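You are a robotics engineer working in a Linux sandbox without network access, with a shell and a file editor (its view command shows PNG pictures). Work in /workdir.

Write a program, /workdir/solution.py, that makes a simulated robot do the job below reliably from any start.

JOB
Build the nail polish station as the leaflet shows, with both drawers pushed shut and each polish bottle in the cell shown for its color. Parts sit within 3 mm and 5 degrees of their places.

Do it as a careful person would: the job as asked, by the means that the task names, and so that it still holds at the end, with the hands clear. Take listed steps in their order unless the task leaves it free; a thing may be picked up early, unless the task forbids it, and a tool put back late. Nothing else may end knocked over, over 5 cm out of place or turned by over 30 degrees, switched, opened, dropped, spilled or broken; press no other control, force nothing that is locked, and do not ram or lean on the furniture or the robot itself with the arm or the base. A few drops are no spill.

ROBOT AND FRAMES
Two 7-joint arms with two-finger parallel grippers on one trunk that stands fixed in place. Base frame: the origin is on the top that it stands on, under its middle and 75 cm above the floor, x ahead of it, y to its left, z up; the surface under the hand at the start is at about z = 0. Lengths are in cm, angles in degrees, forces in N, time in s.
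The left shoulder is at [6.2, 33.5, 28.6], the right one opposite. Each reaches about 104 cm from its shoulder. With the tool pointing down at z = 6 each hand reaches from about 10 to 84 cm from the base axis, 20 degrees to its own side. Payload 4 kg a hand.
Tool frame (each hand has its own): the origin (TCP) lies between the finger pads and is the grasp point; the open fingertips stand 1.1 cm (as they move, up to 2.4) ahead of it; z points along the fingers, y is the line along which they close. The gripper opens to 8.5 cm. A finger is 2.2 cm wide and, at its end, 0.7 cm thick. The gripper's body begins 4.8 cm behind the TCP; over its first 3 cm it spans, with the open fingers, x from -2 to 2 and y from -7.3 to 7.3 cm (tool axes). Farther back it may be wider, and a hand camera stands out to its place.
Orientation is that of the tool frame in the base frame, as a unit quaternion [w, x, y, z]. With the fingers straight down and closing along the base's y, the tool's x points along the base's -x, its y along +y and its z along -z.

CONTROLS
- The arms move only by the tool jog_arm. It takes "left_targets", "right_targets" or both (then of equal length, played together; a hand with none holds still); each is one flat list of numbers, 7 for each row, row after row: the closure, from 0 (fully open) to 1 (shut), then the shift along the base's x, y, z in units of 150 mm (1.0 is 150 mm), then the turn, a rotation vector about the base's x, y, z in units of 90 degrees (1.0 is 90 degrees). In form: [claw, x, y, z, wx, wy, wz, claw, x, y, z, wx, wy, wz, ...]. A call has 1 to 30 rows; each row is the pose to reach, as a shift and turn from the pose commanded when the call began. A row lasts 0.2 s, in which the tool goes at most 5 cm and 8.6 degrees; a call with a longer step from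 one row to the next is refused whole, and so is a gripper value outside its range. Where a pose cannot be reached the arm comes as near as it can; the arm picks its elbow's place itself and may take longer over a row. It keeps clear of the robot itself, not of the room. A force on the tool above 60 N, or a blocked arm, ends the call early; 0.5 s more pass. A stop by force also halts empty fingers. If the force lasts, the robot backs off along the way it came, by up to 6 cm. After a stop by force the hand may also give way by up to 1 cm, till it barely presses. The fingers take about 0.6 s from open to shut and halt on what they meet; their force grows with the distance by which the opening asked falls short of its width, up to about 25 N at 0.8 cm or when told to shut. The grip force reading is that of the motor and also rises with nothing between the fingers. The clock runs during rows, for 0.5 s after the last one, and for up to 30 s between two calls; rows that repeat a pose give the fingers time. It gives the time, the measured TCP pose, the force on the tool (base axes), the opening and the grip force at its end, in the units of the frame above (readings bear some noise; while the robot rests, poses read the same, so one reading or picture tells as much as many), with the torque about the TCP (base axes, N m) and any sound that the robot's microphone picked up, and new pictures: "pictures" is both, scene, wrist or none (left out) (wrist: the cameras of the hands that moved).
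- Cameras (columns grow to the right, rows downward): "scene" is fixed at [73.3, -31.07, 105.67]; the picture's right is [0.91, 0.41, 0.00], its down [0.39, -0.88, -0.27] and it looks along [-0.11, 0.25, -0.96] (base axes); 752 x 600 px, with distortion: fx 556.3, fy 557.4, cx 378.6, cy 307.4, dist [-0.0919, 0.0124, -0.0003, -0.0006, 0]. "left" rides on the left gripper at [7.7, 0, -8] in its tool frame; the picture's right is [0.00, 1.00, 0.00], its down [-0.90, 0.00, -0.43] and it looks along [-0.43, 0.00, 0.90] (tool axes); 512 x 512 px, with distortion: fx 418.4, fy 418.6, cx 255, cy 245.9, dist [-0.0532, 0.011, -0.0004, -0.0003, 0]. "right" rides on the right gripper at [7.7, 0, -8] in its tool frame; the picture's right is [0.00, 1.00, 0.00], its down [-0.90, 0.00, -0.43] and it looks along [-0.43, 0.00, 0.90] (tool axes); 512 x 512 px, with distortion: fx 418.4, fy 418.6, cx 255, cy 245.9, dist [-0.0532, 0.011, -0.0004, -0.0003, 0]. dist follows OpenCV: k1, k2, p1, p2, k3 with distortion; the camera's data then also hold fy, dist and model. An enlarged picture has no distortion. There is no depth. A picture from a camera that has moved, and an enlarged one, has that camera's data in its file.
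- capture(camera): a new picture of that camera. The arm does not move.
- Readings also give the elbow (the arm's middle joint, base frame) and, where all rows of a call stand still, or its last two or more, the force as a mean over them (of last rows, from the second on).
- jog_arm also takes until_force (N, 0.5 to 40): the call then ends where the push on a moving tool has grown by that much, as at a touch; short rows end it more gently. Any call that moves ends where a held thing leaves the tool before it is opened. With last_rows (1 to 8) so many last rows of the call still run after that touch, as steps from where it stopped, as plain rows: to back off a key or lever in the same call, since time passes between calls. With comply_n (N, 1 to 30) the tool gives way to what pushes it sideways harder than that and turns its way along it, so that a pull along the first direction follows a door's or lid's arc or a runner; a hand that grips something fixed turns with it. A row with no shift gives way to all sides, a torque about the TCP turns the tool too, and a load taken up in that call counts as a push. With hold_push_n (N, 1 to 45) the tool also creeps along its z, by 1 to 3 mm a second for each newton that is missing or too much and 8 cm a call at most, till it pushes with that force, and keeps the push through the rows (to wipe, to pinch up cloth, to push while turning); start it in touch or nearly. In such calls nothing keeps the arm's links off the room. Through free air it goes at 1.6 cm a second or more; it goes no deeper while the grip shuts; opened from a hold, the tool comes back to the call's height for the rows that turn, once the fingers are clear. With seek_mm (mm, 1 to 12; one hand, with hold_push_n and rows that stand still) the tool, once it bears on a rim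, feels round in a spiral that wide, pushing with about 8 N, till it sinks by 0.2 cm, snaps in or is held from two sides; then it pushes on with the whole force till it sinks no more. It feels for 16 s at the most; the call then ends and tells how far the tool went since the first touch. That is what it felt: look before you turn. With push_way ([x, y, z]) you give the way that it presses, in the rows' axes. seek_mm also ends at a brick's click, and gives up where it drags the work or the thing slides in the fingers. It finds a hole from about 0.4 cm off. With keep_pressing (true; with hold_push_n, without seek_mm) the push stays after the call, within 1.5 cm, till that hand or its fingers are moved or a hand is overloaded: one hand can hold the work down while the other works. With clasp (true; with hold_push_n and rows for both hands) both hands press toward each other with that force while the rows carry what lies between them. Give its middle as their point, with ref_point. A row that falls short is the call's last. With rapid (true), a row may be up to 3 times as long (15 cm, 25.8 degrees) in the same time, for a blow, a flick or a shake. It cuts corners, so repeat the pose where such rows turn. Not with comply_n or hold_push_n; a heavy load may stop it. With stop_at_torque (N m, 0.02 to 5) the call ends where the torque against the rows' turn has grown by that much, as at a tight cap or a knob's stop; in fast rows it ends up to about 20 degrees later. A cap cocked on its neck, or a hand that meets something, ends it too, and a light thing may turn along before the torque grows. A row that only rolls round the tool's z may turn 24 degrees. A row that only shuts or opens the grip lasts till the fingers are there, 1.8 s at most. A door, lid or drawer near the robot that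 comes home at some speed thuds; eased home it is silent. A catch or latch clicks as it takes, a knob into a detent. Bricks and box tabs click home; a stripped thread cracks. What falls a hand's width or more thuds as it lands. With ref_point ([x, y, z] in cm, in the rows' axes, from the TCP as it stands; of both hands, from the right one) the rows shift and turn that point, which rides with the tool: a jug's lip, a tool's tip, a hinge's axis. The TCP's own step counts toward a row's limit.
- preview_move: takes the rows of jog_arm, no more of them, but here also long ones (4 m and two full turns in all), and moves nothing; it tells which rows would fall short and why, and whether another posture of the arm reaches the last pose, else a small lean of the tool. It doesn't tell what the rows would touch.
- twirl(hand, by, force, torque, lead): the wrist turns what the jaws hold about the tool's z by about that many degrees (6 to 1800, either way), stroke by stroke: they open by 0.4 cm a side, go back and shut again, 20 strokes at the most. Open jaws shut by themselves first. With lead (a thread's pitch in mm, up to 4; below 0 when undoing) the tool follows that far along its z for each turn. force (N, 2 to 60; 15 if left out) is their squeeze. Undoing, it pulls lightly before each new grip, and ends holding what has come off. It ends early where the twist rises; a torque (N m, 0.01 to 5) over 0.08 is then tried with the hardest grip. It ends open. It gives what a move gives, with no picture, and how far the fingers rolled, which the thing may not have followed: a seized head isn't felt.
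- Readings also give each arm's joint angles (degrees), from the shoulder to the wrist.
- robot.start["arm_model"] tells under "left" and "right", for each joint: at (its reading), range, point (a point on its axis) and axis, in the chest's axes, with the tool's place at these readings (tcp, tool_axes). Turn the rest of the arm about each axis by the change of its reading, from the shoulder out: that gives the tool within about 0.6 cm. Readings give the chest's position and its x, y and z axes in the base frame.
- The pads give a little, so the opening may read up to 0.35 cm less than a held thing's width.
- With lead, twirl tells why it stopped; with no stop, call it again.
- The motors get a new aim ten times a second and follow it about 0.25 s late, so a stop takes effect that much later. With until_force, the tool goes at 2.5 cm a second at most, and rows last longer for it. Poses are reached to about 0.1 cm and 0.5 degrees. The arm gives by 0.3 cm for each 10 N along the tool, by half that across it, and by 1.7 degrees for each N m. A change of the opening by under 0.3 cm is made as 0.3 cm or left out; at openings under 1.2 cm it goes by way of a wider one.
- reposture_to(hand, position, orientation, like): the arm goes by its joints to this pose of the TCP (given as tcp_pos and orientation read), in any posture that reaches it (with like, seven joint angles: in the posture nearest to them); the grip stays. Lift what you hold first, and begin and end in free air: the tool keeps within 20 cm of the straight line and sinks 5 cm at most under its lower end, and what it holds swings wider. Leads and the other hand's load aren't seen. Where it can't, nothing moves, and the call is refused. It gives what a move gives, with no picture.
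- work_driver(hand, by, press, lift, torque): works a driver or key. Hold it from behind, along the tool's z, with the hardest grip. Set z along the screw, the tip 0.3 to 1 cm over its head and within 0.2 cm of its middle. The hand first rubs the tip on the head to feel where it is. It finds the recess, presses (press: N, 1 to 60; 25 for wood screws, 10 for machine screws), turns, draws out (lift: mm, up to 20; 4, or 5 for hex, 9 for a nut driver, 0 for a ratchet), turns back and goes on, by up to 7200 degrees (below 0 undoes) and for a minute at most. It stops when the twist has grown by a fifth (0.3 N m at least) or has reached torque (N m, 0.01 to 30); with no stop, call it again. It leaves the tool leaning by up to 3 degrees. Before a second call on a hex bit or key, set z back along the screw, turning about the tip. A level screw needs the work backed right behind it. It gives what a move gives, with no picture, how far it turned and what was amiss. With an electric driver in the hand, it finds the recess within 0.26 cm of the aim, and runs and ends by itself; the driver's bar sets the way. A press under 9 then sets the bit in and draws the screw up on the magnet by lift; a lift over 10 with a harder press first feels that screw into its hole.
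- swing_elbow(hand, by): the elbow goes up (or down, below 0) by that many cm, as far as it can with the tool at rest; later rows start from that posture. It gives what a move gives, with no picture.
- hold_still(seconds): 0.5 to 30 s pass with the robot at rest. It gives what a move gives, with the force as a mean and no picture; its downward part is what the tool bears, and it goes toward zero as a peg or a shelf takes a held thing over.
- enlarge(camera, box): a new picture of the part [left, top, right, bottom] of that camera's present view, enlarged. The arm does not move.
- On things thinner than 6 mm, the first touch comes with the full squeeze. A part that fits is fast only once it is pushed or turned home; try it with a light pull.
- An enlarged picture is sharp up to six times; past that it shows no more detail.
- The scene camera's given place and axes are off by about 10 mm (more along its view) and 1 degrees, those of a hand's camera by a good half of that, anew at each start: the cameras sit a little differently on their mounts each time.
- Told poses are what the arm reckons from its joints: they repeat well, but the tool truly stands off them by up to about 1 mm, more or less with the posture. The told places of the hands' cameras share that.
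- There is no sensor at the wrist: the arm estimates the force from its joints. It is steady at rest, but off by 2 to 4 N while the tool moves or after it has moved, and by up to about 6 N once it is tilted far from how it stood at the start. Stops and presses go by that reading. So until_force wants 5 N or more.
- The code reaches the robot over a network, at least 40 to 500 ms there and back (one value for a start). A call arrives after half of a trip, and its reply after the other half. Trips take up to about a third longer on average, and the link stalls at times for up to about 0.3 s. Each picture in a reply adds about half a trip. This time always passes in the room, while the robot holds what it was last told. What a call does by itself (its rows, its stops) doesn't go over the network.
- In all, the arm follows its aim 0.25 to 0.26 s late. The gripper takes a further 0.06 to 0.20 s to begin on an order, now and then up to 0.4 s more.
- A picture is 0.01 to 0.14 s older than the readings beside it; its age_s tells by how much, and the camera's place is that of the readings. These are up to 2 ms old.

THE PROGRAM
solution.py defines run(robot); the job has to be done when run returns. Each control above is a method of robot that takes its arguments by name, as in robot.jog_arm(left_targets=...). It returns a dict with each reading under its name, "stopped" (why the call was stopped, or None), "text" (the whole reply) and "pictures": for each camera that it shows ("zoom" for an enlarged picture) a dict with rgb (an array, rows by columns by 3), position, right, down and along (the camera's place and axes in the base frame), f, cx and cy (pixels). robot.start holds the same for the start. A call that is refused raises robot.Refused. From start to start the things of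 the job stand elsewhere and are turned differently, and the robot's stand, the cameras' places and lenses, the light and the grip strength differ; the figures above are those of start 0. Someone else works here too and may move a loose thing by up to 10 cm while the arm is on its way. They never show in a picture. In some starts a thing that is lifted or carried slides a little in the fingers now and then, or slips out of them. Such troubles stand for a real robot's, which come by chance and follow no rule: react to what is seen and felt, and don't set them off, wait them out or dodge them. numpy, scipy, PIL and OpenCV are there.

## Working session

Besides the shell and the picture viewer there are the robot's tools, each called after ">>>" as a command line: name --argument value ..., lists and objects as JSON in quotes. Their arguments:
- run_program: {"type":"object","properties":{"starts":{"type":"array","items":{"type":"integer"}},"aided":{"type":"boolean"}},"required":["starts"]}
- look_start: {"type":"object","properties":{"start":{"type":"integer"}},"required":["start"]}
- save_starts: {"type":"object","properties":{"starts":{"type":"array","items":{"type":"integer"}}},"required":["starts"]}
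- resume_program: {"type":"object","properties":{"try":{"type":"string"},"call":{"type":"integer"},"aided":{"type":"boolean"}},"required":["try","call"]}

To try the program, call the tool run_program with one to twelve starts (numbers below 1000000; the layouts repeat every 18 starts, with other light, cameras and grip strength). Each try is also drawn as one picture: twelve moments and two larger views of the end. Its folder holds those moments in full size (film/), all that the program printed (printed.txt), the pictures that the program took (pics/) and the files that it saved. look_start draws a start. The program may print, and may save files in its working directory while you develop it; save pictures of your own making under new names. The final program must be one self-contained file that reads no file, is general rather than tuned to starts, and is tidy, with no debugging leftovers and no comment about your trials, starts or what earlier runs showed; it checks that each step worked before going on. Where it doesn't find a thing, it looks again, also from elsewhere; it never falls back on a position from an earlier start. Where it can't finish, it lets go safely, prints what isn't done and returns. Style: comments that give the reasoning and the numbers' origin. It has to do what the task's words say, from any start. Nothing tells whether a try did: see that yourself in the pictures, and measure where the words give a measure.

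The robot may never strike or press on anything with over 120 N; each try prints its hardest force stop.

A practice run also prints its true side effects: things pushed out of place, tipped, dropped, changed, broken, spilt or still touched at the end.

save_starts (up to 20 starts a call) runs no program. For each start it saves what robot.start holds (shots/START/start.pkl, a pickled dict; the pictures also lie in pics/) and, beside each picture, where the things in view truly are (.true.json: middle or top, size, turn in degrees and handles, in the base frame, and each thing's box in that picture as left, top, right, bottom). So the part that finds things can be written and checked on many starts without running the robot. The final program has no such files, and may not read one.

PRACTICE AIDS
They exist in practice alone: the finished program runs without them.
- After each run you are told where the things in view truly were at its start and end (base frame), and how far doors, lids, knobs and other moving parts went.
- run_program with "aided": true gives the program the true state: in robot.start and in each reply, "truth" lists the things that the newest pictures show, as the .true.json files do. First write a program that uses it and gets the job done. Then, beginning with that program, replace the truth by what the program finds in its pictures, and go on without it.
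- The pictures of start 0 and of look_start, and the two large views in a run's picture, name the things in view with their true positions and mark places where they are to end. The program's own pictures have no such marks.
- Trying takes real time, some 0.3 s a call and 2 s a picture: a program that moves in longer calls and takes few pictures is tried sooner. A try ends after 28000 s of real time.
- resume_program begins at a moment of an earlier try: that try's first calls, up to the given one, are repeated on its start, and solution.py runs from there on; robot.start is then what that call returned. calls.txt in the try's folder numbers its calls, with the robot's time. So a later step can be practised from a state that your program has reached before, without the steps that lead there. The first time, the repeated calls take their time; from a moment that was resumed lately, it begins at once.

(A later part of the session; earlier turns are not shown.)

```bash
cd /workdir && cat src/c_vision.py
```

```text
# --------------------------------------------------------------------------
# Pictures, and fitting the shapes' edges to them.
# --------------------------------------------------------------------------

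class Estimate:
    """A pose that a fit may change: its value, and the belief (mean, spread) it starts from."""

    def __init__(self, pose, spread):
        self.believe(pose, spread)

    def believe(self, pose, spread):
        """spread: standard deviations along and about the pose's own axes."""
        self.pose = pose.copy()
        self.prior = pose.copy()
        self.spread = np.array(spread, float)


class Thing(Estimate):
    """Something on the table. Once it sits in a holder, the two move as one."""

    def __init__(self, name, shape, pose, spread=(1, 1, 0.1, 0.3, 0.3, 3)):
        self.name, self.shape = name, shape
        self.holder, self.riders = None, []
        self.last = pose        # where it was when it got lost
        super().__init__(pose, spread)

    @property
    def pose(self):
        return self.holder.pose @ self.seat if self.holder else self.seat

    @pose.setter
    def pose(self, pose):
        if self.holder:
            self.holder.pose = pose @ inverse(self.seat)
        else:
            self.seat = pose

    def sit_in(self, holder, seat=None):
        """Join a holder, or with None leave it; at the seat given, else without moving."""
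        if seat is None:
            seat = inverse(holder.pose) @ self.pose if holder else self.pose
        if self.holder:
            self.holder.riders.remove(self)
        if holder:
            holder.riders.append(self)
        self.holder, self.seat = holder, seat

    def lose(self):
        self.sit_in(None)
        self.last, self.pose = self.pose, NOWHERE

    @property
    def lost(self):
        return np.array_equal(self.pose, NOWHERE)

    @property
    def middle(self):
        return apply(self.pose, self.shape.middle)

    @property
    def radius(self):
        return np.linalg.norm(self.shape.size) / 2

    @property
    def corners(self):
        return apply(self.pose, list(itertools.product(*zip(self.shape.boxes[:, 0].min(axis=0),
                                                            self.shape.boxes[:, 1].max(axis=0)))))


class View:
    """One picture with its camera. The true camera is the told one times its mount error."""

    def __init__(self, picture, mount, cast=1.0):
        self.rgb = picture['rgb']
        self.smooth = cv2.GaussianBlur(self.rgb.astype(np.float32), (0, 0), 0.7)
        axes = np.stack([picture['right'], picture['down'], picture['along']], axis=1)
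        self.told = make_pose(picture['position'], axes)
        self.mount, self.cast = mount, cast
        self.focal = np.array([picture['f'], picture.get('fy', picture['f'])])
        self.centre = np.array([picture['cx'], picture['cy']])
        self.dist = picture.get('dist', np.zeros(5))
        self.size = np.array(self.rgb.shape[1::-1])
        self.blockers = []      # (pose, boxes) of what may stand in the way, such as fingers

    @property
    def pose(self):
        return self.told @ self.mount.pose

    def pixels(self, local):
        """Pixels of points given in the camera's frame (OpenCV's lens model)."""
        flat = local[..., :2] / np.maximum(local[..., 2:], 1e-3)
        flat = np.clip(flat, -1.5, 1.5)     # far outside the picture the model folds back
        x, y = flat[..., 0], flat[..., 1]
        k1, k2, p1, p2, _ = self.dist
        r2 = x * x + y * y
        radial = 1 + k1 * r2 + k2 * r2 * r2
        bent = np.stack([x * radial + 2 * p1 * x * y + p2 * (r2 + 2 * x * x),
                         y * radial + p1 * (r2 + 2 * y * y) + 2 * p2 * x * y], axis=-1)
        return bent * self.focal + self.centre

    def project(self, points):
        return self.pixels(apply(inverse(self.pose), points))

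    def on_plane(self, pixel, height):
        """The point at that height which shows at the pixel."""
        ray = np.r_[(pixel - self.centre) / self.focal, 1.0]
        for _ in range(5):      # undoes the lens's distortion
            ray[:2] += (pixel - self.pixels(ray)) / self.focal
        ray = self.pose[:3, :3] @ ray
        return self.pose[:3, 3] + ray * (height - self.pose[2, 3]) / min(ray[2], -0.05)

    def inside(self, pixels, margin=0.0):
        return np.all((pixels >= margin) & (pixels <= self.size - 1 - margin), axis=-1)

    def colours(self, pixels):
        """The picture's colours at an array of pixels, interpolated."""
        flat = pixels.reshape(-1, 2).astype(np.float32)
        if not len(flat):
            return np.zeros(pixels.shape[:-1] + (3,), np.float32)
        rows = np.resize(flat, (len(flat) // 1024 + 1, 1024, 2))    # remap limits a map's sides
        found = cv2.remap(self.smooth, rows, None, cv2.INTER_LINEAR, borderMode=cv2.BORDER_REPLICATE)
        return found.reshape(-1, 3)[:len(flat)].reshape(pixels.shape[:-1] + (3,))


def hidden(points, eye, pose, boxes, grow=0.0):
    """Which points have one of the boxes, placed by pose, between them and the eye."""
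    if not len(boxes) or not len(points):
        return np.zeros(len(points), bool)
    back = inverse(pose)
    start = apply(back, points)[:, None]
    end = apply(back, eye)
    if (np.any(np.maximum(start.max(axis=(0, 1)), end) < boxes[:, 0].min(axis=0) - grow)
            or np.any(np.minimum(start.min(axis=(0, 1)), end) > boxes[:, 1].max(axis=0) + grow)):
        return np.zeros(len(points), bool)      # all lines of sight pass on one side
    way = end - start
    way[np.abs(way) < 1e-9] = 1e-9
    a, b = (boxes[:, 0] - grow - start) / way, (boxes[:, 1] + grow - start) / way
    enter, leave = np.minimum(a, b).max(axis=2), np.maximum(a, b).min(axis=2)
    return np.any((leave > np.maximum(enter, 0)) & (enter < 1), axis=1)


def seen_edges(view, thing, others):
    """The visible edge points of the thing and its riders: own frame, pixels, normals there, polarity."""
    to_camera = inverse(view.pose) @ thing.pose
    own, normals, polarity = thing.shape.outline(view, to_camera)
    pixels = view.pixels(apply(to_camera, own))
    keep = view.inside(pixels, 4)
    points, eye = apply(thing.pose, own), view.pose[:3, 3]
    screens = [(other.pose, other.shape.boxes) for other in others if other is not thing] + view.blockers
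    for pose, boxes in screens:
        # Grown by 1 mm: an edge right beside something else's is easily confused with it.
        keep[keep] = ~hidden(points[keep], eye, pose, boxes, 0.1)
    found = [(own[keep], pixels[keep], normals[keep], polarity[keep])]
    for rider in thing.riders:
        own, *rest = seen_edges(view, rider, others)
        found.append((apply(rider.seat, own), *rest))
    return [np.concatenate(column) for column in zip(*found)]


def find_edges(view, pixels, normals, polarity, reach):
    """Offset along each normal to the best edge within reach pixels, and that edge's contrast."""
    steps = np.arange(-np.ceil(reach) - 2, np.ceil(reach) + 2.1, 0.5)
    across = np.stack([-normals[:, 1], normals[:, 0]], axis=1)
    line = pixels[:, None] + normals[:, None] * steps[:, None]
    profile = sum(view.colours(line + k * across[:, None]) for k in (-1.5, 0, 1.5)) / 3
    slope = profile[:, 2:] - profile[:, :-2]
    contrast = np.linalg.norm(slope, axis=2) / np.sqrt(3)
    # Where the model knows which side is darker, edges of the other sense are all but ruled out.
    contrast *= 1 - 0.85 * np.maximum(np.sign(slope.mean(axis=2)) * polarity[:, None], 0)
    left, mid, right = contrast[:, :-2], contrast[:, 1:-1], contrast[:, 2:]
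    steps = steps[2:-2]
    # The root keeps a strong edge farther off from outbidding a clear one nearby.
    merit = np.sqrt(mid) * np.exp(-0.5 * (steps / (0.6 * reach)) ** 2) * ((mid >= left) & (mid > right))
    best = merit.argmax(axis=1)
    rows = np.arange(len(best))
    a, b, c = left[rows, best], mid[rows, best], right[rows, best]
    fine = np.clip(0.5 * (a - c) / np.minimum(a - 2 * b + c, -1e-6), -1, 1)
    return steps[best] + 0.5 * fine, np.where(merit[rows, best] > 0, b, 0.0)


MIN_CONTRAST = 2.5      # grey levels per pixel; the cameras' grain stays under it once smoothed


def fit(pairs, free, others=(), reaches=(0.4, 0.25, 0.15, 0.08, 0.06)):
    """Move the free estimates (things, mounts) till the edges of the (view, thing) pairs match.

    Each round looks for edges within the next of the reaches (cm at the thing), then solves a
    robust least-squares problem that includes the estimates' priors.
    """
    column = {id(item): 6 * i for i, item in enumerate(free)}
    per_degree = np.r_[np.ones(3), np.full(3, np.pi / 180)]
    for reach in reaches:
        matches = []
        for view, thing in pairs:
            own, pixels, normals, polarity = seen_edges(view, thing, others)
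            if len(own) < 3:
                continue
            depth = np.median(apply(inverse(view.pose) @ thing.pose, own)[:, 2])
            span = np.clip(reach * view.focal[0] / depth, 2.0, 40.0)
            offsets, contrast = find_edges(view, pixels, normals, polarity, span)
            trust = np.clip((contrast - MIN_CONTRAST) / (2 * MIN_CONTRAST), 0, 1)
            # Errors along one edge are alike, so points count for less than their number.
            noise = np.hypot(1.0, 0.04 * view.focal[0] / depth)
            matches.append((view, thing, own, normals, pixels + normals * offsets[:, None],
                            trust / noise ** 2, max(0.3 * span, 0.6)))
        for _ in range(4):
            hessian, gradient = np.zeros((6 * len(free),) * 2), np.zeros(6 * len(free))
            for item in free:
                i = column[id(item)]
                hessian[i:i + 6, i:i + 6] = np.diag(item.spread ** -2)
                gradient[i:i + 6] = to_vector(inverse(item.pose) @ item.prior) / item.spread ** 2
            for view, thing, own, normals, targets, weight, scale in matches:
                to_camera = inverse(view.pose) @ thing.pose
                local = apply(to_camera, own)
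                miss = np.sum((targets - view.pixels(local)) * normals, axis=1)
                # How the miss changes as a point moves in the camera's frame.
                pull = normals * view.focal / local[:, 2:]
                pull = np.c_[pull, -np.sum(pull * local[:, :2], axis=1) / local[:, 2]]
                jacobian = np.zeros((len(own), 6 * len(free)))
                if id(thing) in column:
                    turned = pull @ to_camera[:3, :3]
                    i = column[id(thing)]
                    jacobian[:, i:i + 6] = np.c_[turned, np.cross(own, turned)] * per_degree
                if id(view.mount) in column:
                    i = column[id(view.mount)]
                    jacobian[:, i:i + 6] = -np.c_[pull, np.cross(local, pull)] * per_degree
                weighted = jacobian.T * (weight / (1 + (miss / scale) ** 2) ** 2)
                hessian += weighted @ jacobian
                gradient += weighted @ miss
            change = np.linalg.solve(hessian, gradient)
            for item in free:
                i = column[id(item)]
                item.pose = item.pose @ from_vector(change[i:i + 6])
    covariance = np.linalg.inv(hessian)
    for item in free:
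        i = column[id(item)]
        item.doubt = np.sqrt(np.diag(covariance)[i:i + 6])


def moves(**ranges):
    """All combinations of small moves, given as x=(limit, step) and so on; rx, ry, rz are turns."""
    lines = [np.arange(-round(ranges[key][0] / ranges[key][1]), round(ranges[key][0] / ranges[key][1]) + 1)
             * ranges[key][1] if key in ranges else [0.0] for key in ('x', 'y', 'z', 'rx', 'ry', 'rz')]
    grid = np.array(list(itertools.product(*lines)))
    poses = np.tile(np.eye(4), (len(grid), 1, 1))
    poses[:, :3, 3] = grid[:, :3]
    poses[:, :3, :3] = Rotation.from_rotvec(grid[:, 3:], degrees=True).as_matrix()
    return poses


def search(views, thing, tries, blur, others=()):
    """Put the thing at the best of its pose times each of the tries; blur is their spacing in cm.

    A fit only finds edges near where it starts, and thin parts have a wrong edge close by.
    """
    total = np.zeros(len(tries))
    for view in views:
        own, _, normals, polarity = seen_edges(view, thing, others)
        if len(own) < 3:
            continue
        some = slice(None, None, len(own) // 120 + 1)
        to_camera = inverse(view.pose) @ thing.pose
        span = normals[some] * max(1.0, 0.7 * blur * view.focal[0] / np.median(apply(to_camera, own)[:, 2]))
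        for first in range(0, len(tries), 1000):    # in batches, to spare memory
            batch = to_camera @ tries[first:first + 1000]
            pixels = view.pixels(own[some] @ batch[:, :3, :3].transpose(0, 2, 1) + batch[:, None, :3, 3])
            step = view.colours(pixels + span) - view.colours(pixels - span)
            contrast = np.linalg.norm(step, axis=2) / np.sqrt(3)
            wrong_way = np.maximum(np.sign(step.mean(axis=2)) * polarity[some], 0)
            total[first:first + 1000] += np.sum(contrast / (contrast + 12) * (1 - 1.3 * wrong_way) * view.inside(pixels), axis=1)
    # Of tries that do equally well, the smallest wins.
    size = np.linalg.norm(tries[:, :3, 3], axis=1) + 5 * np.linalg.norm(tries[:, :3, :3] - np.eye(3), axis=(1, 2))
    thing.pose = thing.pose @ tries[np.argmax(total - 0.03 * np.abs(total).max() * size / (size.max() + 1e-9))]


def support(view, thing, others=(), within=0.06):
    """The share of the thing's visible edge points that lie on an edge, and their number."""
    own, pixels, normals, polarity = seen_edges(view, thing, others)
    if len(own) < 3:
        return 0.0, 0
    depth = np.median(apply(inverse(view.pose) @ thing.pose, own)[:, 2])
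    span = max(within * view.focal[0] / depth, 1.0)
    offsets, contrast = find_edges(view, pixels, normals, polarity, 2 * span)
    return float(np.mean((np.abs(offsets) < span) & (contrast > MIN_CONTRAST))), len(own)


def track(views, thing, searches, others, beside=()):
    """Fit a thing that may have moved: from where it was, then from the best of each (tries, blur).

    The first view is the measure of the others, whose cameras may shift a little to agree with it.
    The things beside it have been fitted already, and are kept in step with those cameras.
    """
    pairs = list(itertools.product(views, (thing, *beside)))
    free = [thing, *beside] + [view.mount for view in views[1:]]
    starts, best = [item.pose for item in free], (-np.inf, 0.0, None)
    for rank, wider in enumerate([None, *searches]):
        if rank > 1 and best[1] > 0.8:      # a right fit has 85 % or more, a wrong one under 70
            break
        for item, pose in zip(free, starts):
            item.pose = pose
        if wider:
            search(views, thing, *wider, others)
        thing.believe(thing.pose, thing.spread)
        fit(pairs, free, others, (0.3, 0.2, 0.12, 0.08, 0.06))
        shares, counts = np.array([support(view, thing, others, 0.08) for view in views]).T
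        score = counts @ (shares - 0.4 - 0.02 * rank)
        if score > best[0]:
            best = score, shares @ counts / max(counts.sum(), 1), [item.pose for item in free]
    for item, pose in zip(free, best[2]):
        item.pose = pose
    thing.believe(thing.pose, thing.spread)
    return best[1]


def reconcile(views, thing, searches, others):
    """Fit a thing in each view by itself, and move the other views' cameras to agree with the first."""
    start, found = thing.pose, []
    for view in views:
        thing.pose = start
        track([view], thing, searches, others)
        found.append(thing.pose)
    thing.pose = found[0]
    for view, pose in zip(views[1:], found[1:]):
        view.mount.believe(inverse(view.told) @ found[0] @ inverse(pose) @ view.pose, view.mount.spread)
```

```bash
cd /workdir && cat src/d_arm.py src/e_room.py
```

```text
# --------------------------------------------------------------------------
# The arms: reach, outline and motion.
# --------------------------------------------------------------------------

FULL_GAP = 8.52
DOWN = turn('y', 180)       # fingers straight down, closing along y
CAMERA = shift(7.68, 0, -8.02) @ turn('z', 90) @ turn('x', -25.46)     # in the tool frame


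def fingertip(gap):
    """How far the fingertips stand ahead of the TCP: the fingers swing on an arc."""
    return float(np.interp(gap, (0, 1.7, 4.3, 6.5, FULL_GAP), (2.42, 2.4, 2.2, 1.8, 1.1)))


@functools.lru_cache
def finger_boxes(gap):
    """Pads, fingers and their links as a staircase of boxes, measured in side views."""
    half, tip = gap / 2, fingertip(gap)
    knee, top = half + 3.5, 6.5 + 0.11 * gap
    steps = [(1.1, half, half + 0.65, tip - 3.75, tip), (1.1, half, half + 1.35, tip - 3.9, tip - 0.7),
             (1.5, half, half + 2.4, tip - 4.4, tip - 3.75), (1.6, half, knee, tip - 5.5, tip - 4.3),
             (2.0, half / 2, (2 * knee + top) / 3, tip - 7, tip - 5.5),
             (2.0, 0, (knee + 2 * top) / 3, tip - 8.5, min(tip - 7, -4.8)), (2.0, 0, top, -10, tip - 8.5)]
    return Shape([[(-x, x), sorted((side * y0, side * y1)), (z0, z1)]
                  for x, y0, y1, z0, z1 in steps for side in (-1, 1)]).boxes


# The gripper's body, the box opposite the camera, the camera, and the arm's own camera housing.
HAND_BOXES = Shape([[(-3.8, 3.8), (-4, 4), (-22, -10)], [(-5.8, -3), (-1.8, 1.8), (-12.3, -8.1)],
                    [(3.5, 9.9), (-1.8, 1.8), (-12.5, -8.3)], [(3, 8.2), (-5.2, 5.2), (-18, -13.5)]]).boxes


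def open_pads():
    """The edges of the open pads that a hand's own camera sees: their pale sides, and their rubber faces."""
    shape = Shape([], spacing=0.08)
    for side in (-1, 1):
        for x, y, outward, polarity in ((1.1, 4.39, -1, 1), (1.1, 4.91, 1, 1), (-1.1, FULL_GAP / 2, -1, -1)):
            shape.edge((x, side * y, -2.3), (x, side * y, -0.3), (0, side * outward, 0), polarity)
        shape.edge((1.1, side * 4.39, -2.65), (1.1, side * 4.91, -2.65), (0, 0, -1), 1)
    shape.spacing = 0.02    # the rounded tips are short, but nothing else shows the camera's twist so well
    for side in (-1, 1):
        shape.edge((0.93, side * 4.33, 0.94), (0.93, side * 4.91, 0.94), (0, 0, 1))
    return shape


OPEN_PADS = open_pads()
LINK_RADIUS = 5.0       # the arm's links are 9.2 cm thick


def box_points(boxes, spacing):
    """Points on the boxes' faces."""
    clouds = []
    for low, high in boxes:
        lines = [np.linspace(a, b, int(np.ceil((b - a) / spacing)) + 1) for a, b in zip(low, high)]
        grid = np.stack(np.meshgrid(*lines), axis=-1).reshape(-1, 3)
        clouds.append(grid[np.any((grid == low) | (grid == high), axis=1)])
    return np.concatenate(clouds)


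def box_distance(points, pose, boxes):
    """Distance of each point from the nearest of the boxes; below 0 inside one."""
    local = apply(inverse(pose), points)[..., None, :]
    out = np.maximum(boxes[:, 0] - local, local - boxes[:, 1])
    return (np.linalg.norm(np.maximum(out, 0), axis=-1) + np.minimum(out.max(axis=-1), 0)).min(axis=-1)


class Trouble(Exception):
    """A step didn't go as planned. The message says how."""


class Chain:
    """Forward and inverse kinematics of one arm, for many poses at once."""

    def __init__(self, model, chest):
        self.rest = np.array(model['at'])
        self.limits = np.array(model['range'])
        self.points = apply(chest, model['point'])
        self.axes = np.array(model['axis']) @ chest[:3, :3].T
        self.tool = chest @ make_pose(model['tcp'], np.array(model['tool_axes']).T)
        self.shoulder = self.points[1]
        self.wrist_back = np.linalg.norm(self.points[5] - self.tool[:3, 3])

    def forward(self, joints):
        """Tool poses, and the joints' places and axes, for rows of joint angles."""
        joints = np.atleast_2d(joints)
        frame = np.tile(np.eye(4), (len(joints), 1, 1))
        points, axes = np.zeros((2, len(joints), 7, 3))
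        for i, (point, axis) in enumerate(zip(self.points, self.axes)):
            points[:, i] = frame[:, :3, :3] @ point + frame[:, :3, 3]
            axes[:, i] = frame[:, :3, :3] @ axis
            link = np.tile(np.eye(4), (len(joints), 1, 1))
            link[:, :3, :3] = Rotation.from_rotvec(np.outer(joints[:, i] - self.rest[i], axis),
                                                   degrees=True).as_matrix()
            link[:, :3, 3] = point - link[:, :3, :3] @ point
            frame = frame @ link
        return frame @ self.tool, points, axes

    def solve(self, targets, near=None):
        """Elbow-up joint angles for the tool poses, and the degrees each has to spare (< 0: none)."""
        targets = np.array(targets).reshape(-1, 4, 4)
        if near is None:
            reach = targets[:, :3, 3] - self.wrist_back * targets[:, :3, 2] - self.shoulder
            joints = np.tile([0.0, 35, 0, 85, 0, 60, 0], (len(targets), 1))
            joints[:, 0] = np.degrees(np.arctan2(reach[:, 1], reach[:, 0])) * self.axes[0, 2]
            tool, _, axes = self.forward(joints)    # roll the last joint as near as it gets
            joints[:, 6] = np.degrees(np.arctan2(
                np.sum(np.cross(tool[:, :3, 1], targets[:, :3, 1]) * axes[:, 6], axis=1),
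                np.sum(tool[:, :3, 1] * targets[:, :3, 1], axis=1)))
        else:
            joints = np.array(np.broadcast_to(near, (len(targets), 7)), float)
        lever = 30.0    # cm of shift that count as much as a radian of turn
        for _ in range(24):
            tool, points, axes = self.forward(joints)
            spin = Rotation.from_matrix(targets[:, :3, :3] @ tool[:, :3, :3].transpose(0, 2, 1))
            miss = np.c_[(targets[:, :3, 3] - tool[:, :3, 3]) / lever, spin.as_rotvec()]
            jacobian = np.concatenate([np.cross(axes, tool[:, None, :3, 3] - points) / lever, axes], axis=2)
            solver = jacobian @ np.linalg.inv(jacobian.transpose(0, 2, 1) @ jacobian + 1e-3 * np.eye(6))
            # The spare freedom untwists the upper arm and the forearm, which keeps the elbow up.
            wish = -np.radians(joints) * [0, 0, 0.3, 0, 0.1, 0, 0]
            left = miss - np.einsum('nji,nj->ni', jacobian, wish)
            change = np.degrees(wish + np.einsum('nji,ni->nj', solver, left))
            joints += change / np.maximum(1, np.abs(change).max(axis=1, keepdims=True) / 25)
        if near is None:
            joints = (joints + 180) % 360 - 180
        spare = np.minimum(joints - self.limits[:, 0], self.limits[:, 1] - joints)
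        spare[:, 3] = np.minimum(spare[:, 3], joints[:, 3] - 12)    # a stretched elbow follows badly
        return joints, np.where(np.linalg.norm(miss, axis=1) < 0.01, spare.min(axis=1), -1.0)

    def spheres(self, joints):
        """Centres of spheres along the links, from the foot to the wrist, for rows of joint angles."""
        _, points, _ = self.forward(joints)
        corners = points[:, [0, 1, 3, 5, 6]]
        corners[:, 0, 2] = LINK_RADIUS
        corners[:, 4] = (2 * corners[:, 4] + corners[:, 3]) / 3
        share = np.linspace(0, 1, 7)[1:, None]
        return np.concatenate([corners[:, :1]] + [a[:, None] + share * (b - a)[:, None] for a, b in
                              zip(corners.transpose(1, 0, 2), corners.transpose(1, 0, 2)[1:])], axis=1)


class Hand:
    """One arm with its gripper and camera."""

    def __init__(self, link, name):
        self.link, self.name = link, name
        start = link.readings
        chest = make_pose(start['chest position'], np.array(start['chest axes']).T)
        self.chain = Chain(start['arm_model'][name], chest)
        self.side = 1 if name == 'left' else -1
        self.mount = Estimate(np.eye(4), (0.6, 0.6, 0.6, 0.6, 0.6, 0.6))
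        self.posture, self.bent = np.zeros(7), self.mount
        self.cast = np.ones(3)
        self.closure = 0.0
        self.offset = np.zeros(6)
        self.aimed = self.told  # the pose last commanded
        self.held = None        # the thing in the fingers
        self.grip = None        # how it was taken
        self.slip = None        # how it has slid between the pads since
        self.in_hand = None     # its pose in the tool frame

    def reading(self, name):
        return np.array(self.link.readings[f'{self.name}_{name}'])

    @property
    def joints(self):
        return self.reading('joint angles')

    @property
    def gap(self):
        return float(self.reading('finger_gap'))

    @property
    def told(self):
        w, x, y, z = self.reading('orientation')
        return make_pose(self.reading('tcp_pos'), Rotation.from_quat([x, y, z, w]).as_matrix())

    @property
    def tool(self):
        """The tool's pose in the frame that the camera measures things in."""
        return stepped(self.told, self.offset)

    def picture(self, box=None):
        # Each posture bends the arm a little differently, so each has its own copy of the mount.
        if np.abs(self.joints - self.posture).max() > 0.3:
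            self.posture, self.bent = self.joints, self.mount
        self.bent = Estimate(self.bent.pose, [0.15] * 3 + [0.2] * 3)
        view = self.link.picture(self.name, self.bent, self.cast, box)
        # The told camera and the told tool disagree by a millimetre or two, slowly varying with
        # the posture. Steering by the camera's account cancels that against what it sees.
        self.offset = step_between(self.told, view.told @ inverse(CAMERA))
        return view

    def rows(self, steps, **options):
        """Play rows of (shift, turn) from the present aim. Returns why it stopped, or None."""
        flat = [float(value) for six in steps for value in (self.closure, *six[:3] / 15, *six[3:] / 90)]
        stopped = self.link.call('jog_arm', **{f'{self.name}_targets': flat}, **options)['stopped']
        return self.note_aim(stepped(self.aimed, steps[-1]), stopped)

    def note_aim(self, aim, stopped):
        # The tool scatters by 0.3 mm about its aim, so the aim is the steadier one to step from.
        distance, angle = apart(aim, self.told)
        self.aimed = self.told if stopped or distance > 0.7 or angle > 3 else aim
        return stopped

    def nudge(self, six, pace=3.0, **options):
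        """Go straight by a shift and a turn, pace cm (or 2.5 times as many degrees) a row."""
        six = np.r_[six, np.zeros(6 - len(six))]
        count = int(max(1, np.ceil(np.linalg.norm(six[:3]) / pace),
                        np.ceil(np.linalg.norm(six[3:]) / min(2.5 * pace, 8))))
        for first in range(0, count, 30):
            stopped = self.rows([six * (k + 1) / count for k in range(min(30, count - first))], **options)
            if stopped:
                return stopped
        return None

    def line(self, target, pace=3.0, **options):
        return self.nudge(step_between(stepped(self.aimed, self.offset), target), pace, **options)

    def glide(self, poses, **options):
        """Go through up to 30 poses, a row each."""
        return self.rows([step_between(stepped(self.aimed, self.offset), pose) for pose in poses], **options)

    def swing(self, target, joints):
        """Go by the joints to a pose, in the posture given."""
        aim = stepped(target, -self.offset)
        x, y, z, w = Rotation.from_matrix(aim[:3, :3]).as_quat()
        try:
            reply = self.link.call('reposture_to', hand=self.name, position=aim[:3, 3].tolist(),
                                   orientation=[float(w), float(x), float(y), float(z)],
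                                   like=[float(angle) for angle in joints])
            return self.note_aim(aim, reply['stopped'])
        except Trouble:
            # The arc has been checked for room, so it can be gone in straight pieces, feeling the way.
            TRACE('refused', None, [], self.joints, joints)  # DEV
            arc = np.linspace(self.joints, joints, int(np.abs(joints - self.joints).max() / 15) + 2)
            for pose in [*self.chain.forward(arc)[0][1:-1], target]:
                if stopped := self.line(pose, until_force=20):
                    return stopped
            return None

    def set_gap(self, gap):
        self.closure = float(np.clip(1 - gap / FULL_GAP, 0, 1))
        self.rows([np.zeros(6)] * 2)


class Link:
    """The robot's calls, with the newest of all readings."""

    def __init__(self, robot):
        self.robot = robot
        self.readings = dict(robot.start)

    def call(self, name, **arguments):
        try:
            reply = getattr(self.robot, name)(**arguments)
        except self.robot.Refused as refusal:
            raise Trouble(f'the robot refused {name}: {refusal}') from refusal
        self.readings.update(reply)
        return reply

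    def picture(self, camera, mount, cast, box=None):
        if box is None:
            return View(self.call('capture', camera=camera)['pictures'][camera], mount, cast)
        reply = self.call('enlarge', camera=camera, box=[int(round(value)) for value in box])
        return View(reply['pictures']['zoom'], mount, cast)


# --------------------------------------------------------------------------
# Keeping clear: of the things on the table, and of the other arm.
# --------------------------------------------------------------------------

class NoGrip(Trouble):
    """A thing can't be moved along any of these ways, as things stand."""

    def __init__(self, thing, ways):
        super().__init__(f'no grip on the {thing.name} suits both where it is and where it goes')
        self.thing, self.ways = thing, ways


@functools.lru_cache
def hand_points(gap, spacing):
    """Points on the hand, and the extra room that each wants: the body more than the fingers."""
    points = np.r_[box_points(finger_boxes(gap), spacing), box_points(HAND_BOXES, 2.5 * spacing)]
    return points, np.interp(points[:, 2], (-9, -3), (0.6, 0.0))


class Body:
    """An arm with its hand and load, in one posture or in a row of them, as points with radii."""

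    def __init__(self, hand, joints, tools=None, gap=None, load=None):
        joints = np.atleast_2d(joints)
        self.tools = hand.chain.forward(joints)[0] if tools is None else np.reshape(tools, (-1, 4, 4))
        self.links = hand.chain.spheres(joints)
        self.gap = round(hand.gap if gap is None else gap, 1)
        self.load = load    # (shape, its pose in the tool frame)

    def points(self, spacing, first_link=0):
        own, radii = hand_points(self.gap, spacing)
        if self.load:
            carried = apply(self.load[1], box_points(self.load[0].boxes, 1.5 * spacing))
            own, radii = np.r_[own, carried], np.r_[radii, np.zeros(len(carried))]
        placed = own @ self.tools[:, :3, :3].transpose(0, 2, 1) + self.tools[:, None, :3, 3]
        links = self.links[:, first_link:]
        radii = np.r_[radii, np.full(links.shape[1], LINK_RADIUS + 1)]
        return np.concatenate([placed, links], axis=1).reshape(-1, 3), np.tile(radii, len(links))

    def from_things(self, things, spacing=0.6):
        """The least room to the table and to the things, in cm; anything over 4 counts as 4."""
        points, radii = self.points(spacing, first_link=10)     # from near the elbow: the shoulder stays put
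        least = min(4.0, (points[:, 2] - radii).min())
        for thing in things:
            near = np.linalg.norm(points - thing.middle, axis=1) < thing.radius + radii + least
            if near.any():
                least = min(least, (box_distance(points[near], thing.pose, thing.shape.boxes) - radii[near]).min())
        return least

    def from_body(self, other):
        (mine, my_radii), (theirs, their_radii) = self.points(4.0), other.points(4.0)
        return (cdist(mine, theirs) - my_radii[:, None] - their_radii).min()


ARMS_APART = 3.0    # cm between the two arms' models; the robot stops an arm that comes too near
SPARE = 4.0         # degrees to keep from a joint's limit


class Room:
    """The things on the table and the two hands, which it moves about without touching anything."""

    def __init__(self, robot):
        self.link = Link(robot)
        self.hands = [Hand(self.link, name) for name in ('left', 'right')]
        post = Shape([[around(0, 11), around(0, 11), (0, 32)]])
        self.trunk = [Thing('mast', Shape([[around(0, 13), around(0, 13), (0, 110)]]), np.eye(4))]
        self.trunk += [Thing('arm foot', post, shift(*hand.chain.shoulder[:2])) for hand in self.hands]
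        self.things = list(self.trunk)

    def other(self, hand):
        return self.hands[hand is self.hands[0]]

    def body(self, hand, joints=None, tools=None):
        """The arm as it is now, or with its present opening and load in other postures."""
        load = hand.held and (hand.held.shape, hand.in_hand)
        return Body(hand, hand.joints if joints is None else joints, tools, load=load)

    def hand_with(self, thing):
        return next((hand for hand in self.hands if hand.held is thing), None)

    def standing(self, *but):
        """The things that no hand holds."""
        return [thing for thing in self.things if thing not in but and not self.hand_with(thing)]

    def route(self, hand, target):
        """A clear way to target: straight up, over by the joints, straight down. None if there is none."""
        here, things, other = hand.tool, self.standing(), self.body(self.other(hand))
        (last,), (spare,) = hand.chain.solve(target)
        if spare < 0:
            return None
        # A hand that is already closer to something than the margins allow must still get away.
        now = self.body(hand)
        margin, berth = min(0.3, now.from_things(things, 1.2) - 0.2), min(1.5, now.from_body(other) - 1)

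        def leg(low, joints, height):
            """The top of the climb from a pose, drawn in toward the shoulder as reach demands."""
            if height <= low[2, 3]:
                return low, joints
            inward = unit(hand.chain.shoulder[:2] - low[:2, 3])
            for drawn in (0, 6, 12, -8):
                poses = between(low, shift(*drawn * inward, height - low[2, 3]) @ low, 2.5)
                path, spares = hand.chain.solve(poses, joints)
                body = self.body(hand, path[1:], poses[1:])
                if spares[1:].min() > 0 and body.from_things(things, 1.2) > margin and body.from_body(other) > berth:
                    return poses[-1], path[-1]
            return None, None

        def clear(first, second):
            """Whether a swing has room. The robot keeps clear of its trunk by itself, so that needs less."""
            path = np.linspace(first, second, int(np.abs(second - first).max() / 3) + 2)
            body = self.body(hand, path)
            if body.from_body(other) < berth:
                return False
            return (body.from_things([thing for thing in things if thing not in self.trunk], 1.5) > 2.0
                    and body.from_things(self.trunk, 4) > -0.5)

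        climbs = []
        for height in (0, 14, 20, 26, 33, 40, 48):
            (out, first), (over, second) = leg(here, hand.joints, height), leg(target, last, height)
            if out is not None and over is not None:
                climbs.append((out, over, first, second))
                if clear(first, second):
                    return out, over, [first, second]
        # Failing that, by way of an upright hand high up, out in front of the shoulder.
        vias, spares = hand.chain.solve([shift(*hand.chain.shoulder[:2]) @ turn('z', heading) @ shift(reach, 0, 38)
                                         @ turn('z', 180) @ DOWN for heading in (0, -40, 40) for reach in (45, 30)])
        for (out, over, first, second), via in itertools.product(climbs, vias[spares > SPARE]):
            via = np.r_[via[:6], (first[6] + second[6]) / 2]
            if clear(first, via) and clear(via, second):
                return out, over, [first, via, second]
        return None

    def travel(self, hand, target):
        """Take the hand to a pose in free air. The other arm makes way if it has to."""
        way = self.route(hand, target)
        other = self.other(hand)
        if way is None and not other.held and not self.parked(other):
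            self.park(other)
            way = self.route(hand, target)
        if way is None:
            raise Trouble(f'there is no clear way for the {hand.name} hand')
        out, over, corners = way
        stopped = None
        if apart(hand.tool, out)[0] > 0.5:
            stopped = hand.line(out)
        # In pieces of 60 degrees at the shoulder, the arc stays within what one call allows.
        postures = np.concatenate([np.linspace(first, second, int(abs(second[0] - first[0]) / 60) + 2)[1:]
                                   for first, second in zip(corners, corners[1:])])
        for pose, joints in zip([*hand.chain.forward(postures)[0][:-1], over], postures):
            stopped = stopped or hand.swing(pose, joints)
        if not stopped and apart(over, target)[0] > 0.1:
            stopped = hand.line(target)
        if stopped:
            raise Trouble(f'the {hand.name} arm was stopped: {stopped}')

    @staticmethod
    def rest(hand):
        """Beside its own shoulder, where the arm hides nothing of the table from the scene camera."""
        return shift(26, 46 * hand.side, 38) @ turn('z', 180) @ DOWN

    def parked(self, hand):
        return apart(hand.tool, self.rest(hand))[0] < 3

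    def park(self, hand):
        if not self.parked(hand):
            self.travel(hand, self.rest(hand))
```

```bash
cd /workdir && cat src/f_look.py src/g_find.py
```

```text
# --------------------------------------------------------------------------
# Aiming the cameras.
# --------------------------------------------------------------------------

def camera_on(point, azimuth, elevation, distance, roll=0):
    """The tool pose whose camera looks down at point, heading along azimuth."""
    camera = (turn('z', azimuth) @ turn('y', elevation - 90) @ turn('z', roll)
              @ turn('y', 25.46) @ DOWN @ CAMERA)
    # The point is to show a little above the picture's middle, clear of the fingers.
    camera[:3, 3] = point - distance * camera[:3, :3] @ unit((0, -0.1, 1))
    return camera @ inverse(CAMERA)


def frame_on(view, points):
    """The square of a view's pixels that holds the points, for an enlarged picture."""
    pixels = np.clip(view.project(points), 0, view.size)
    low, high = pixels.min(axis=0), pixels.max(axis=0)
    side = np.clip(1.15 * (high - low).max() + 16, view.size.min() / 5, view.size.min())
    corner = np.clip((low + high - side) / 2, 0, view.size - side)
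    return [*corner, *(corner + side)]


class Looker(Room):
    """A room with cameras: the scene camera (hand None), and one on each hand."""

    def __init__(self, robot):
        super().__init__(robot)
        self.scene_mount = Estimate(np.eye(4), (1, 1, 2, 1, 1, 1))
        self.scene_cast = np.ones(3)
        mounts = {'scene': self.scene_mount, **{hand.name: hand.mount for hand in self.hands}}
        self.lenses = {name: View(robot.start['pictures'][name], mount) for name, mount in mounts.items()}

    def picture(self, hand=None, box=None):
        """A picture that knows where the robot itself is in the way."""
        if hand:
            view = hand.picture(box)
        else:
            mount = Estimate(self.scene_mount.pose, (0.3, 0.3, 0.3, 0.15, 0.15, 0.3))
            view = self.link.picture('scene', mount, self.scene_cast, box)
        for arm in self.hands:
            view.blockers.append((arm.tool, finger_boxes(round(arm.gap, 1))))
            if arm is not hand:
                links = arm.chain.spheres(arm.joints)[0]
                view.blockers += [(arm.tool, HAND_BOXES),
                                  (np.eye(4), np.stack([links - LINK_RADIUS, links + LINK_RADIUS], axis=1))]
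        return view

    def close_up(self, hand, points):
        """A picture of the points, enlarged where that gains anything."""
        lens = self.lenses[hand.name if hand else 'scene']
        if hand:
            lens.told = hand.tool @ CAMERA
        box = frame_on(lens, points)
        return self.picture(hand, box if box[2] - box[0] < 0.8 * lens.size.min() else None)

    def viewpoints(self, hand, points, elevations, distances, busy=(), merit=None, ignore=()):
        """Tool poses from which the hand's camera sees the points, the best first.

        busy are postures that the other arm will take meanwhile; the last of them blocks the view.
        merit rates a camera's place beyond what it sees of the points.
        """
        centre = (points.min(axis=0) + points.max(axis=0)) / 2
        poses = [camera_on(centre, azimuth, elevation, distance, roll) for azimuth in range(0, 360, 20)
                 for elevation in elevations for distance in distances for roll in (0, 90, 180, 270)]
        ray = apply(inverse(hand.tool @ CAMERA), centre)
        if ray[2] < max(distances) + 5 and np.all(np.abs(ray[:2] / ray[2] + (0, 0.1)) < 0.2):
            poses.append(hand.tool)     # it may do to stay
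        joints, spare = hand.chain.solve(poses)
        screens = [(thing.pose, thing.shape.boxes) for thing in self.standing(*ignore)
                   if np.linalg.norm(thing.middle - centre) < thing.radius + max(distances)]
        screens += [(body.tools[-1], np.r_[finger_boxes(body.gap), HAND_BOXES]) for body in busy[-1:]]
        scores, seen = np.full(len(poses), -np.inf), {}
        for i in np.flatnonzero(spare > SPARE):
            eye = (poses[i] @ CAMERA)[:3, 3]
            place = tuple(np.round(eye / 4))
            if place not in seen:
                seen[place] = 1 - np.any([hidden(points, eye, *screen) for screen in screens], axis=0).mean()
            way = np.abs(joints[i] - hand.joints).max()
            scores[i] = (seen[place] + (merit(eye) if merit else 0) + min(spare[i], 20) / 200
                         - way / 1000 + 0.1 * (way < 3))
        for i in np.argsort(-scores)[:np.isfinite(scores).sum()]:
            body = self.body(hand, joints[i], poses[i]) if hand.held else Body(hand, joints[i], poses[i], FULL_GAP)
            if (all(body.from_body(other) > ARMS_APART for other in busy)
                    and body.from_things(self.standing(), 1.5) > 3):
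                yield poses[i]

    def go_and_see(self, hand, viewpoints):
        """Take the hand to the first of the viewpoints that it has a way to. False if there is none."""
        for pose in itertools.islice(viewpoints, 6):
            if apart(hand.tool, pose)[0] > 0.5:
                if not self.route(hand, pose):
                    continue
                self.travel(hand, pose)
            if hand.closure and not hand.held:      # open fingers hide less
                hand.set_gap(FULL_GAP)
            return True
        return False


# --------------------------------------------------------------------------
# Finding things anywhere in a picture.
# --------------------------------------------------------------------------

def sweep(view, shape, heights, cell, lift=0.0, count=6):
    """The upright poses, lift above the table, at which the shape's level edges fit best.

    The picture is laid flat at each of the edges' heights and turned step by step. The edges
    then run along rows and columns, and a correlation scores all places at once.
    """
    half = int(65 / cell)
    grid = np.stack(np.meshgrid(*[np.arange(-half, half + 1) * cell] * 2), axis=-1)
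    size = int(np.abs(shape.points[:, :2]).max() / cell) + 1
    best = []
    for yaw in np.arange(0, 90, 3):
        frame = shift(47, 0, lift) @ turn('z', yaw)
        scores = np.zeros((4,) + grid.shape[:2], np.float32)
        for height in heights:
            pixels = view.project(apply(frame, np.dstack([grid, np.full(grid.shape[:2], height)])))
            flat = np.log(view.colours(pixels) + 8)
            steps = [np.roll(flat, -1, axis) - np.roll(flat, 1, axis) for axis in (1, 0)]
            seen = view.inside(pixels, 3)
            rise = [np.tanh(step.mean(axis=2) / 0.2) * seen for step in steps]
            change = [np.tanh(np.linalg.norm(step, axis=2) / 0.4) * seen for step in steps]
            level = (np.abs(shape.along[:, 2]) < 0.9) & (np.abs(shape.points[:, 2] - height) < cell)
            for quarter in range(4):
                spin = turn('z', 90 * quarter)
                spots = np.round(apply(spin, shape.points[level])[:, 1::-1] / cell).astype(int) + size
                outward, polarity = apply(spin, shape.outward[level]).round(), np.sign(shape.polarity[level])
                # An edge of known sense scores by its sign; any other by running the right way.
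                for channel, weights in ((rise[0], -outward[:, 0] * polarity), (rise[1], -outward[:, 1] * polarity),
                                         (change[0] - change[1], np.where(outward[:, 0], 1, -1) * (polarity == 0))):
                    if np.any(weights):
                        kernel = np.zeros((2 * size + 1,) * 2, np.float32)
                        np.add.at(kernel, tuple(spots.T), weights)
                        scores[quarter] += cv2.filter2D(channel, -1, kernel, borderType=cv2.BORDER_CONSTANT)
        for quarter, score in enumerate(scores):
            for _ in range(3):
                _, peak, _, (column, row) = cv2.minMaxLoc(score)
                best.append((peak, frame @ shift(*grid[row, column]) @ turn('z', 90 * quarter)))
                cv2.circle(score, (column, row), int(4 / cell), 0, -1)
    poses = []
    for _, pose in sorted(best, key=lambda entry: -entry[0]):
        if len(poses) < count and all(np.any(np.array(apart(pose, kept)) > (3, 20)) for kept in poses):
            poses.append(pose)
    return poses


def colour_cast(view):
    """Gains that make white things white. The table, a pale green, is the greenest large area."""
    green = np.log(view.smooth + 4) @ (-0.5, 1, -0.5)
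    table = np.median(view.smooth[green > np.percentile(green, 85)], axis=0)
    return table[1] / table * (0.98, 1.0, 0.93)


# Range of hue and least saturation, measured on the bottles in dim and in overexposed pictures.
# Bamboo has orange's hue or nearly, but is paler.
COLOURS = {'red': (348, 370, 0.42), 'orange': (13, 30, 0.57), 'yellow': (41, 68, 0.42), 'green': (85, 150, 0.27),
           'teal': (160, 200, 0.33), 'blue': (205, 238, 0.36), 'purple': (243, 284, 0.24), 'pink': (287, 346, 0.16)}


def coloured(view, colour):
    """A mask of the pixels that have the colour."""
    # The cameras flatten what is nearly too bright, which would turn orange yellow and pink purple.
    bright = view.smooth + 1.2 * np.maximum(view.smooth - 220, 0)
    hue, saturation, value = cv2.split(cv2.cvtColor(np.float32(bright * view.cast), cv2.COLOR_RGB2HSV))
    low, high, least = COLOURS[colour]
    return ((hue - low) % 360 < high - low) & (saturation > least) & (value > 40)


def brass(view, drawer):
    """How much of the knob's place, for a drawer at that pose, has the colour of brass."""
    red, green, blue = (view.colours(view.project(apply(drawer, box_about((0, -5.9, 2.0), 0.4, 5)))) * view.cast + 10).T
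    # Greener than bamboo, which may stand right beside it.
    return np.mean((green > 1.35 * blue) & (red > green) & (red < 1.35 * green))


def cover(view, things):
    """A mask of the pixels that lie within the outlines of the things' boxes."""
    mask = np.zeros(view.rgb.shape[:2], np.uint8)
    for thing in things:
        points = apply(inverse(view.pose) @ thing.pose, box_points(thing.shape.boxes, 3))
        points = points[np.abs(points[:, :2]).max(axis=1) < 1.5 * points[:, 2]]     # in front of the lens
        if len(points):
            cv2.fillConvexPoly(mask, cv2.convexHull(view.pixels(points).astype(np.int32)), 1)
    return mask > 0


def strange(view, things):
    """For each pixel: 1 if it shows bamboo or white plastic that none of the things explains, -1 if bare ground.

    Both are told from the ground they lie on, rack, mat or table, by being lighter or warmer than it.
    """
    logs = np.log(view.smooth * view.cast + 4)
    light, warmth = logs.mean(axis=2), logs[..., 0] - logs[..., 2]
    slabs = cover(view, [thing for thing in things if thing.shape in (RACK, MAT)])
    green = np.uint8((logs @ (-0.5, 1, -0.5) > 0.025) & (logs[..., 1] > logs[..., 0]))
    green = cv2.morphologyEx(green, cv2.MORPH_OPEN, np.ones((5, 5))) > 0
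    ground = np.zeros(slabs.shape, np.uint8)    # the floor beyond the table is brown too, and says nothing
    if np.any(green | slabs):
        cv2.fillConvexPoly(ground, cv2.convexHull(cv2.findNonZero(np.uint8(green | slabs))), 1)
    marks = np.zeros(slabs.shape, np.float32)
    for region, sample, lighter in ((slabs, slabs, 0.35), ((ground > 0) & ~slabs, green & ~slabs, 0.17)):
        if sample.any():
            odd = (light > np.median(light[sample]) + lighter) | (warmth > np.median(warmth[sample]) + 0.3)
            marks[region] = np.where(odd & ~(green & slabs), 1, -1)[region]
    known = cover(view, [thing for thing in things if thing.shape not in (RACK, MAT)])
    marks[(cv2.dilate(np.uint8(known), np.ones((5, 5))) > 0) & (marks > 0)] = 0
    return marks


def match_patches(views, marks, shape, spot):
    """The pose near the spot, any way up, at which the shape covers most marked and least bare pixels.

    Thousands of poses are tried; the best are kept and scattered ever more narrowly.
    """
    chance, count, size = np.random.default_rng(0), 3000, shape.size
    inside = np.array(list(itertools.product(np.linspace(-0.46, 0.46, 13), (0.0,), np.linspace(-0.44, 0.44, 7)))) * size
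    inside[:, 1] = 0.45 * size[1] * (-1) ** np.arange(len(inside))
    marks = [cv2.GaussianBlur(each, (0, 0), 2) for each in marks]
    places = spot + chance.uniform(-1, 1, (count, 3)) * (3, 3, 1.5)
    spins = Rotation.from_quat(chance.normal(size=(count, 4)))
    for spread in np.geomspace(1, 0.04, 14):
        axes, scores = spins.as_matrix(), np.zeros(count)
        for view, each in zip(views, marks):
            pixels = np.float32(view.project(inside @ axes.transpose(0, 2, 1) + places[:, None]))
            sight = np.einsum('ni,nij->nj', unit(view.pose[:3, 3] - places), axes)
            scores += np.abs(sight) @ (size.prod() / size) * cv2.remap(each, pixels, None, cv2.INTER_LINEAR).mean(axis=1)
        best = np.argsort(-scores)[np.arange(count) % 100]
        pose = make_pose(places[best[0]], axes[best[0]]) @ shift(*-shape.middle)
        places = places[best] + chance.normal(0, spread, (count, 3))
        spins = spins[best] * Rotation.from_rotvec(chance.normal(0, 15 * spread, (count, 3)), degrees=True)
    return pose


def upturned(shape):
    """A plate's pose, in its own frame, when turned over onto its top edge."""
    return shift(0, 0, shape.size[2]) @ turn('x', 180)


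BOTTLE_RADIUS = 1.7


def lying(x, y, floor, heading):
    """The pose of a bottle that lies with its flask at (x, y), the cap toward heading."""
    return shift(x, y, floor + BOTTLE_RADIUS) @ turn('z', heading) @ turn('y', 90) @ shift(0, 0, -2)


def spot_bottle(view, colour, floor_at, allowed):
    """The poses that overlap a patch of the colour best, as (share, pose): standing, cap away, cap nearer."""
    per_cm = view.focal[0] * max(-view.pose[2, 2], 0.5) / (view.pose[2, 3] - 2.5)
    scale = min(1.0, 9 / per_cm)    # 9 pixels to the cm are enough
    per_cm *= scale
    patches = cv2.resize(np.float32(coloured(view, colour) & allowed), None, fx=scale, fy=scale,
                         interpolation=cv2.INTER_AREA)
    # Closing fills the holes that lettering and highlights leave.
    patches = cv2.morphologyEx(patches, cv2.MORPH_CLOSE, np.ones((2 * int(0.4 * per_cm) + 1,) * 2))
    peaks = cv2.blur(patches, (int(2.5 * per_cm),) * 2) - cv2.blur(patches, (int(9 * per_cm),) * 2)
    border, play, best = int(9 * per_cm), int(2.5 * per_cm), [(0.0, None)] * 3
    patches = cv2.copyMakeBorder(patches, *[border] * 4, cv2.BORDER_CONSTANT)
    for _ in range(4):
        _, peak, _, (column, row) = cv2.minMaxLoc(peaks)
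        if peak < 0.15:
            break
        cv2.circle(peaks, (column, row), int(4 * per_cm), 0, -1)
        pixel = (np.array([column, row]) + 0.5) / scale - 0.5
        x, y, _ = view.on_plane(pixel, 2.5)
        floor, window = floor_at(x, y), patches[row:row + 2 * border, column:column + 2 * border]
        for pose in [shift(x, y, floor)] + [lying(x, y, floor, heading) for heading in range(0, 360, 15)]:
            inside = np.zeros((2 * (border - play),) * 2, np.float32)
            for _, pixels in BOTTLE.hulls(view, inverse(view.pose) @ pose):
                cv2.fillConvexPoly(inside, np.int32(16 * ((pixels - pixel) * scale + border - play)), 1, shift=4)
            _, shared, _, spot = cv2.minMaxLoc(cv2.matchTemplate(window, inside, cv2.TM_CCORR))
            overlap = shared / (inside.sum() + window.sum() - shared)
            kind = 0 if lean_of(pose) < 45 else 1 + int(pose[:3, 2] @ (view.pose - pose)[:3, 3] > 0)
            if overlap > best[kind][0]:
                moved = view.on_plane(pixel + np.subtract(spot, play) / scale, 2.5) - (x, y, 2.5)
                best[kind] = overlap, shift(*moved) @ pose
    return best
```

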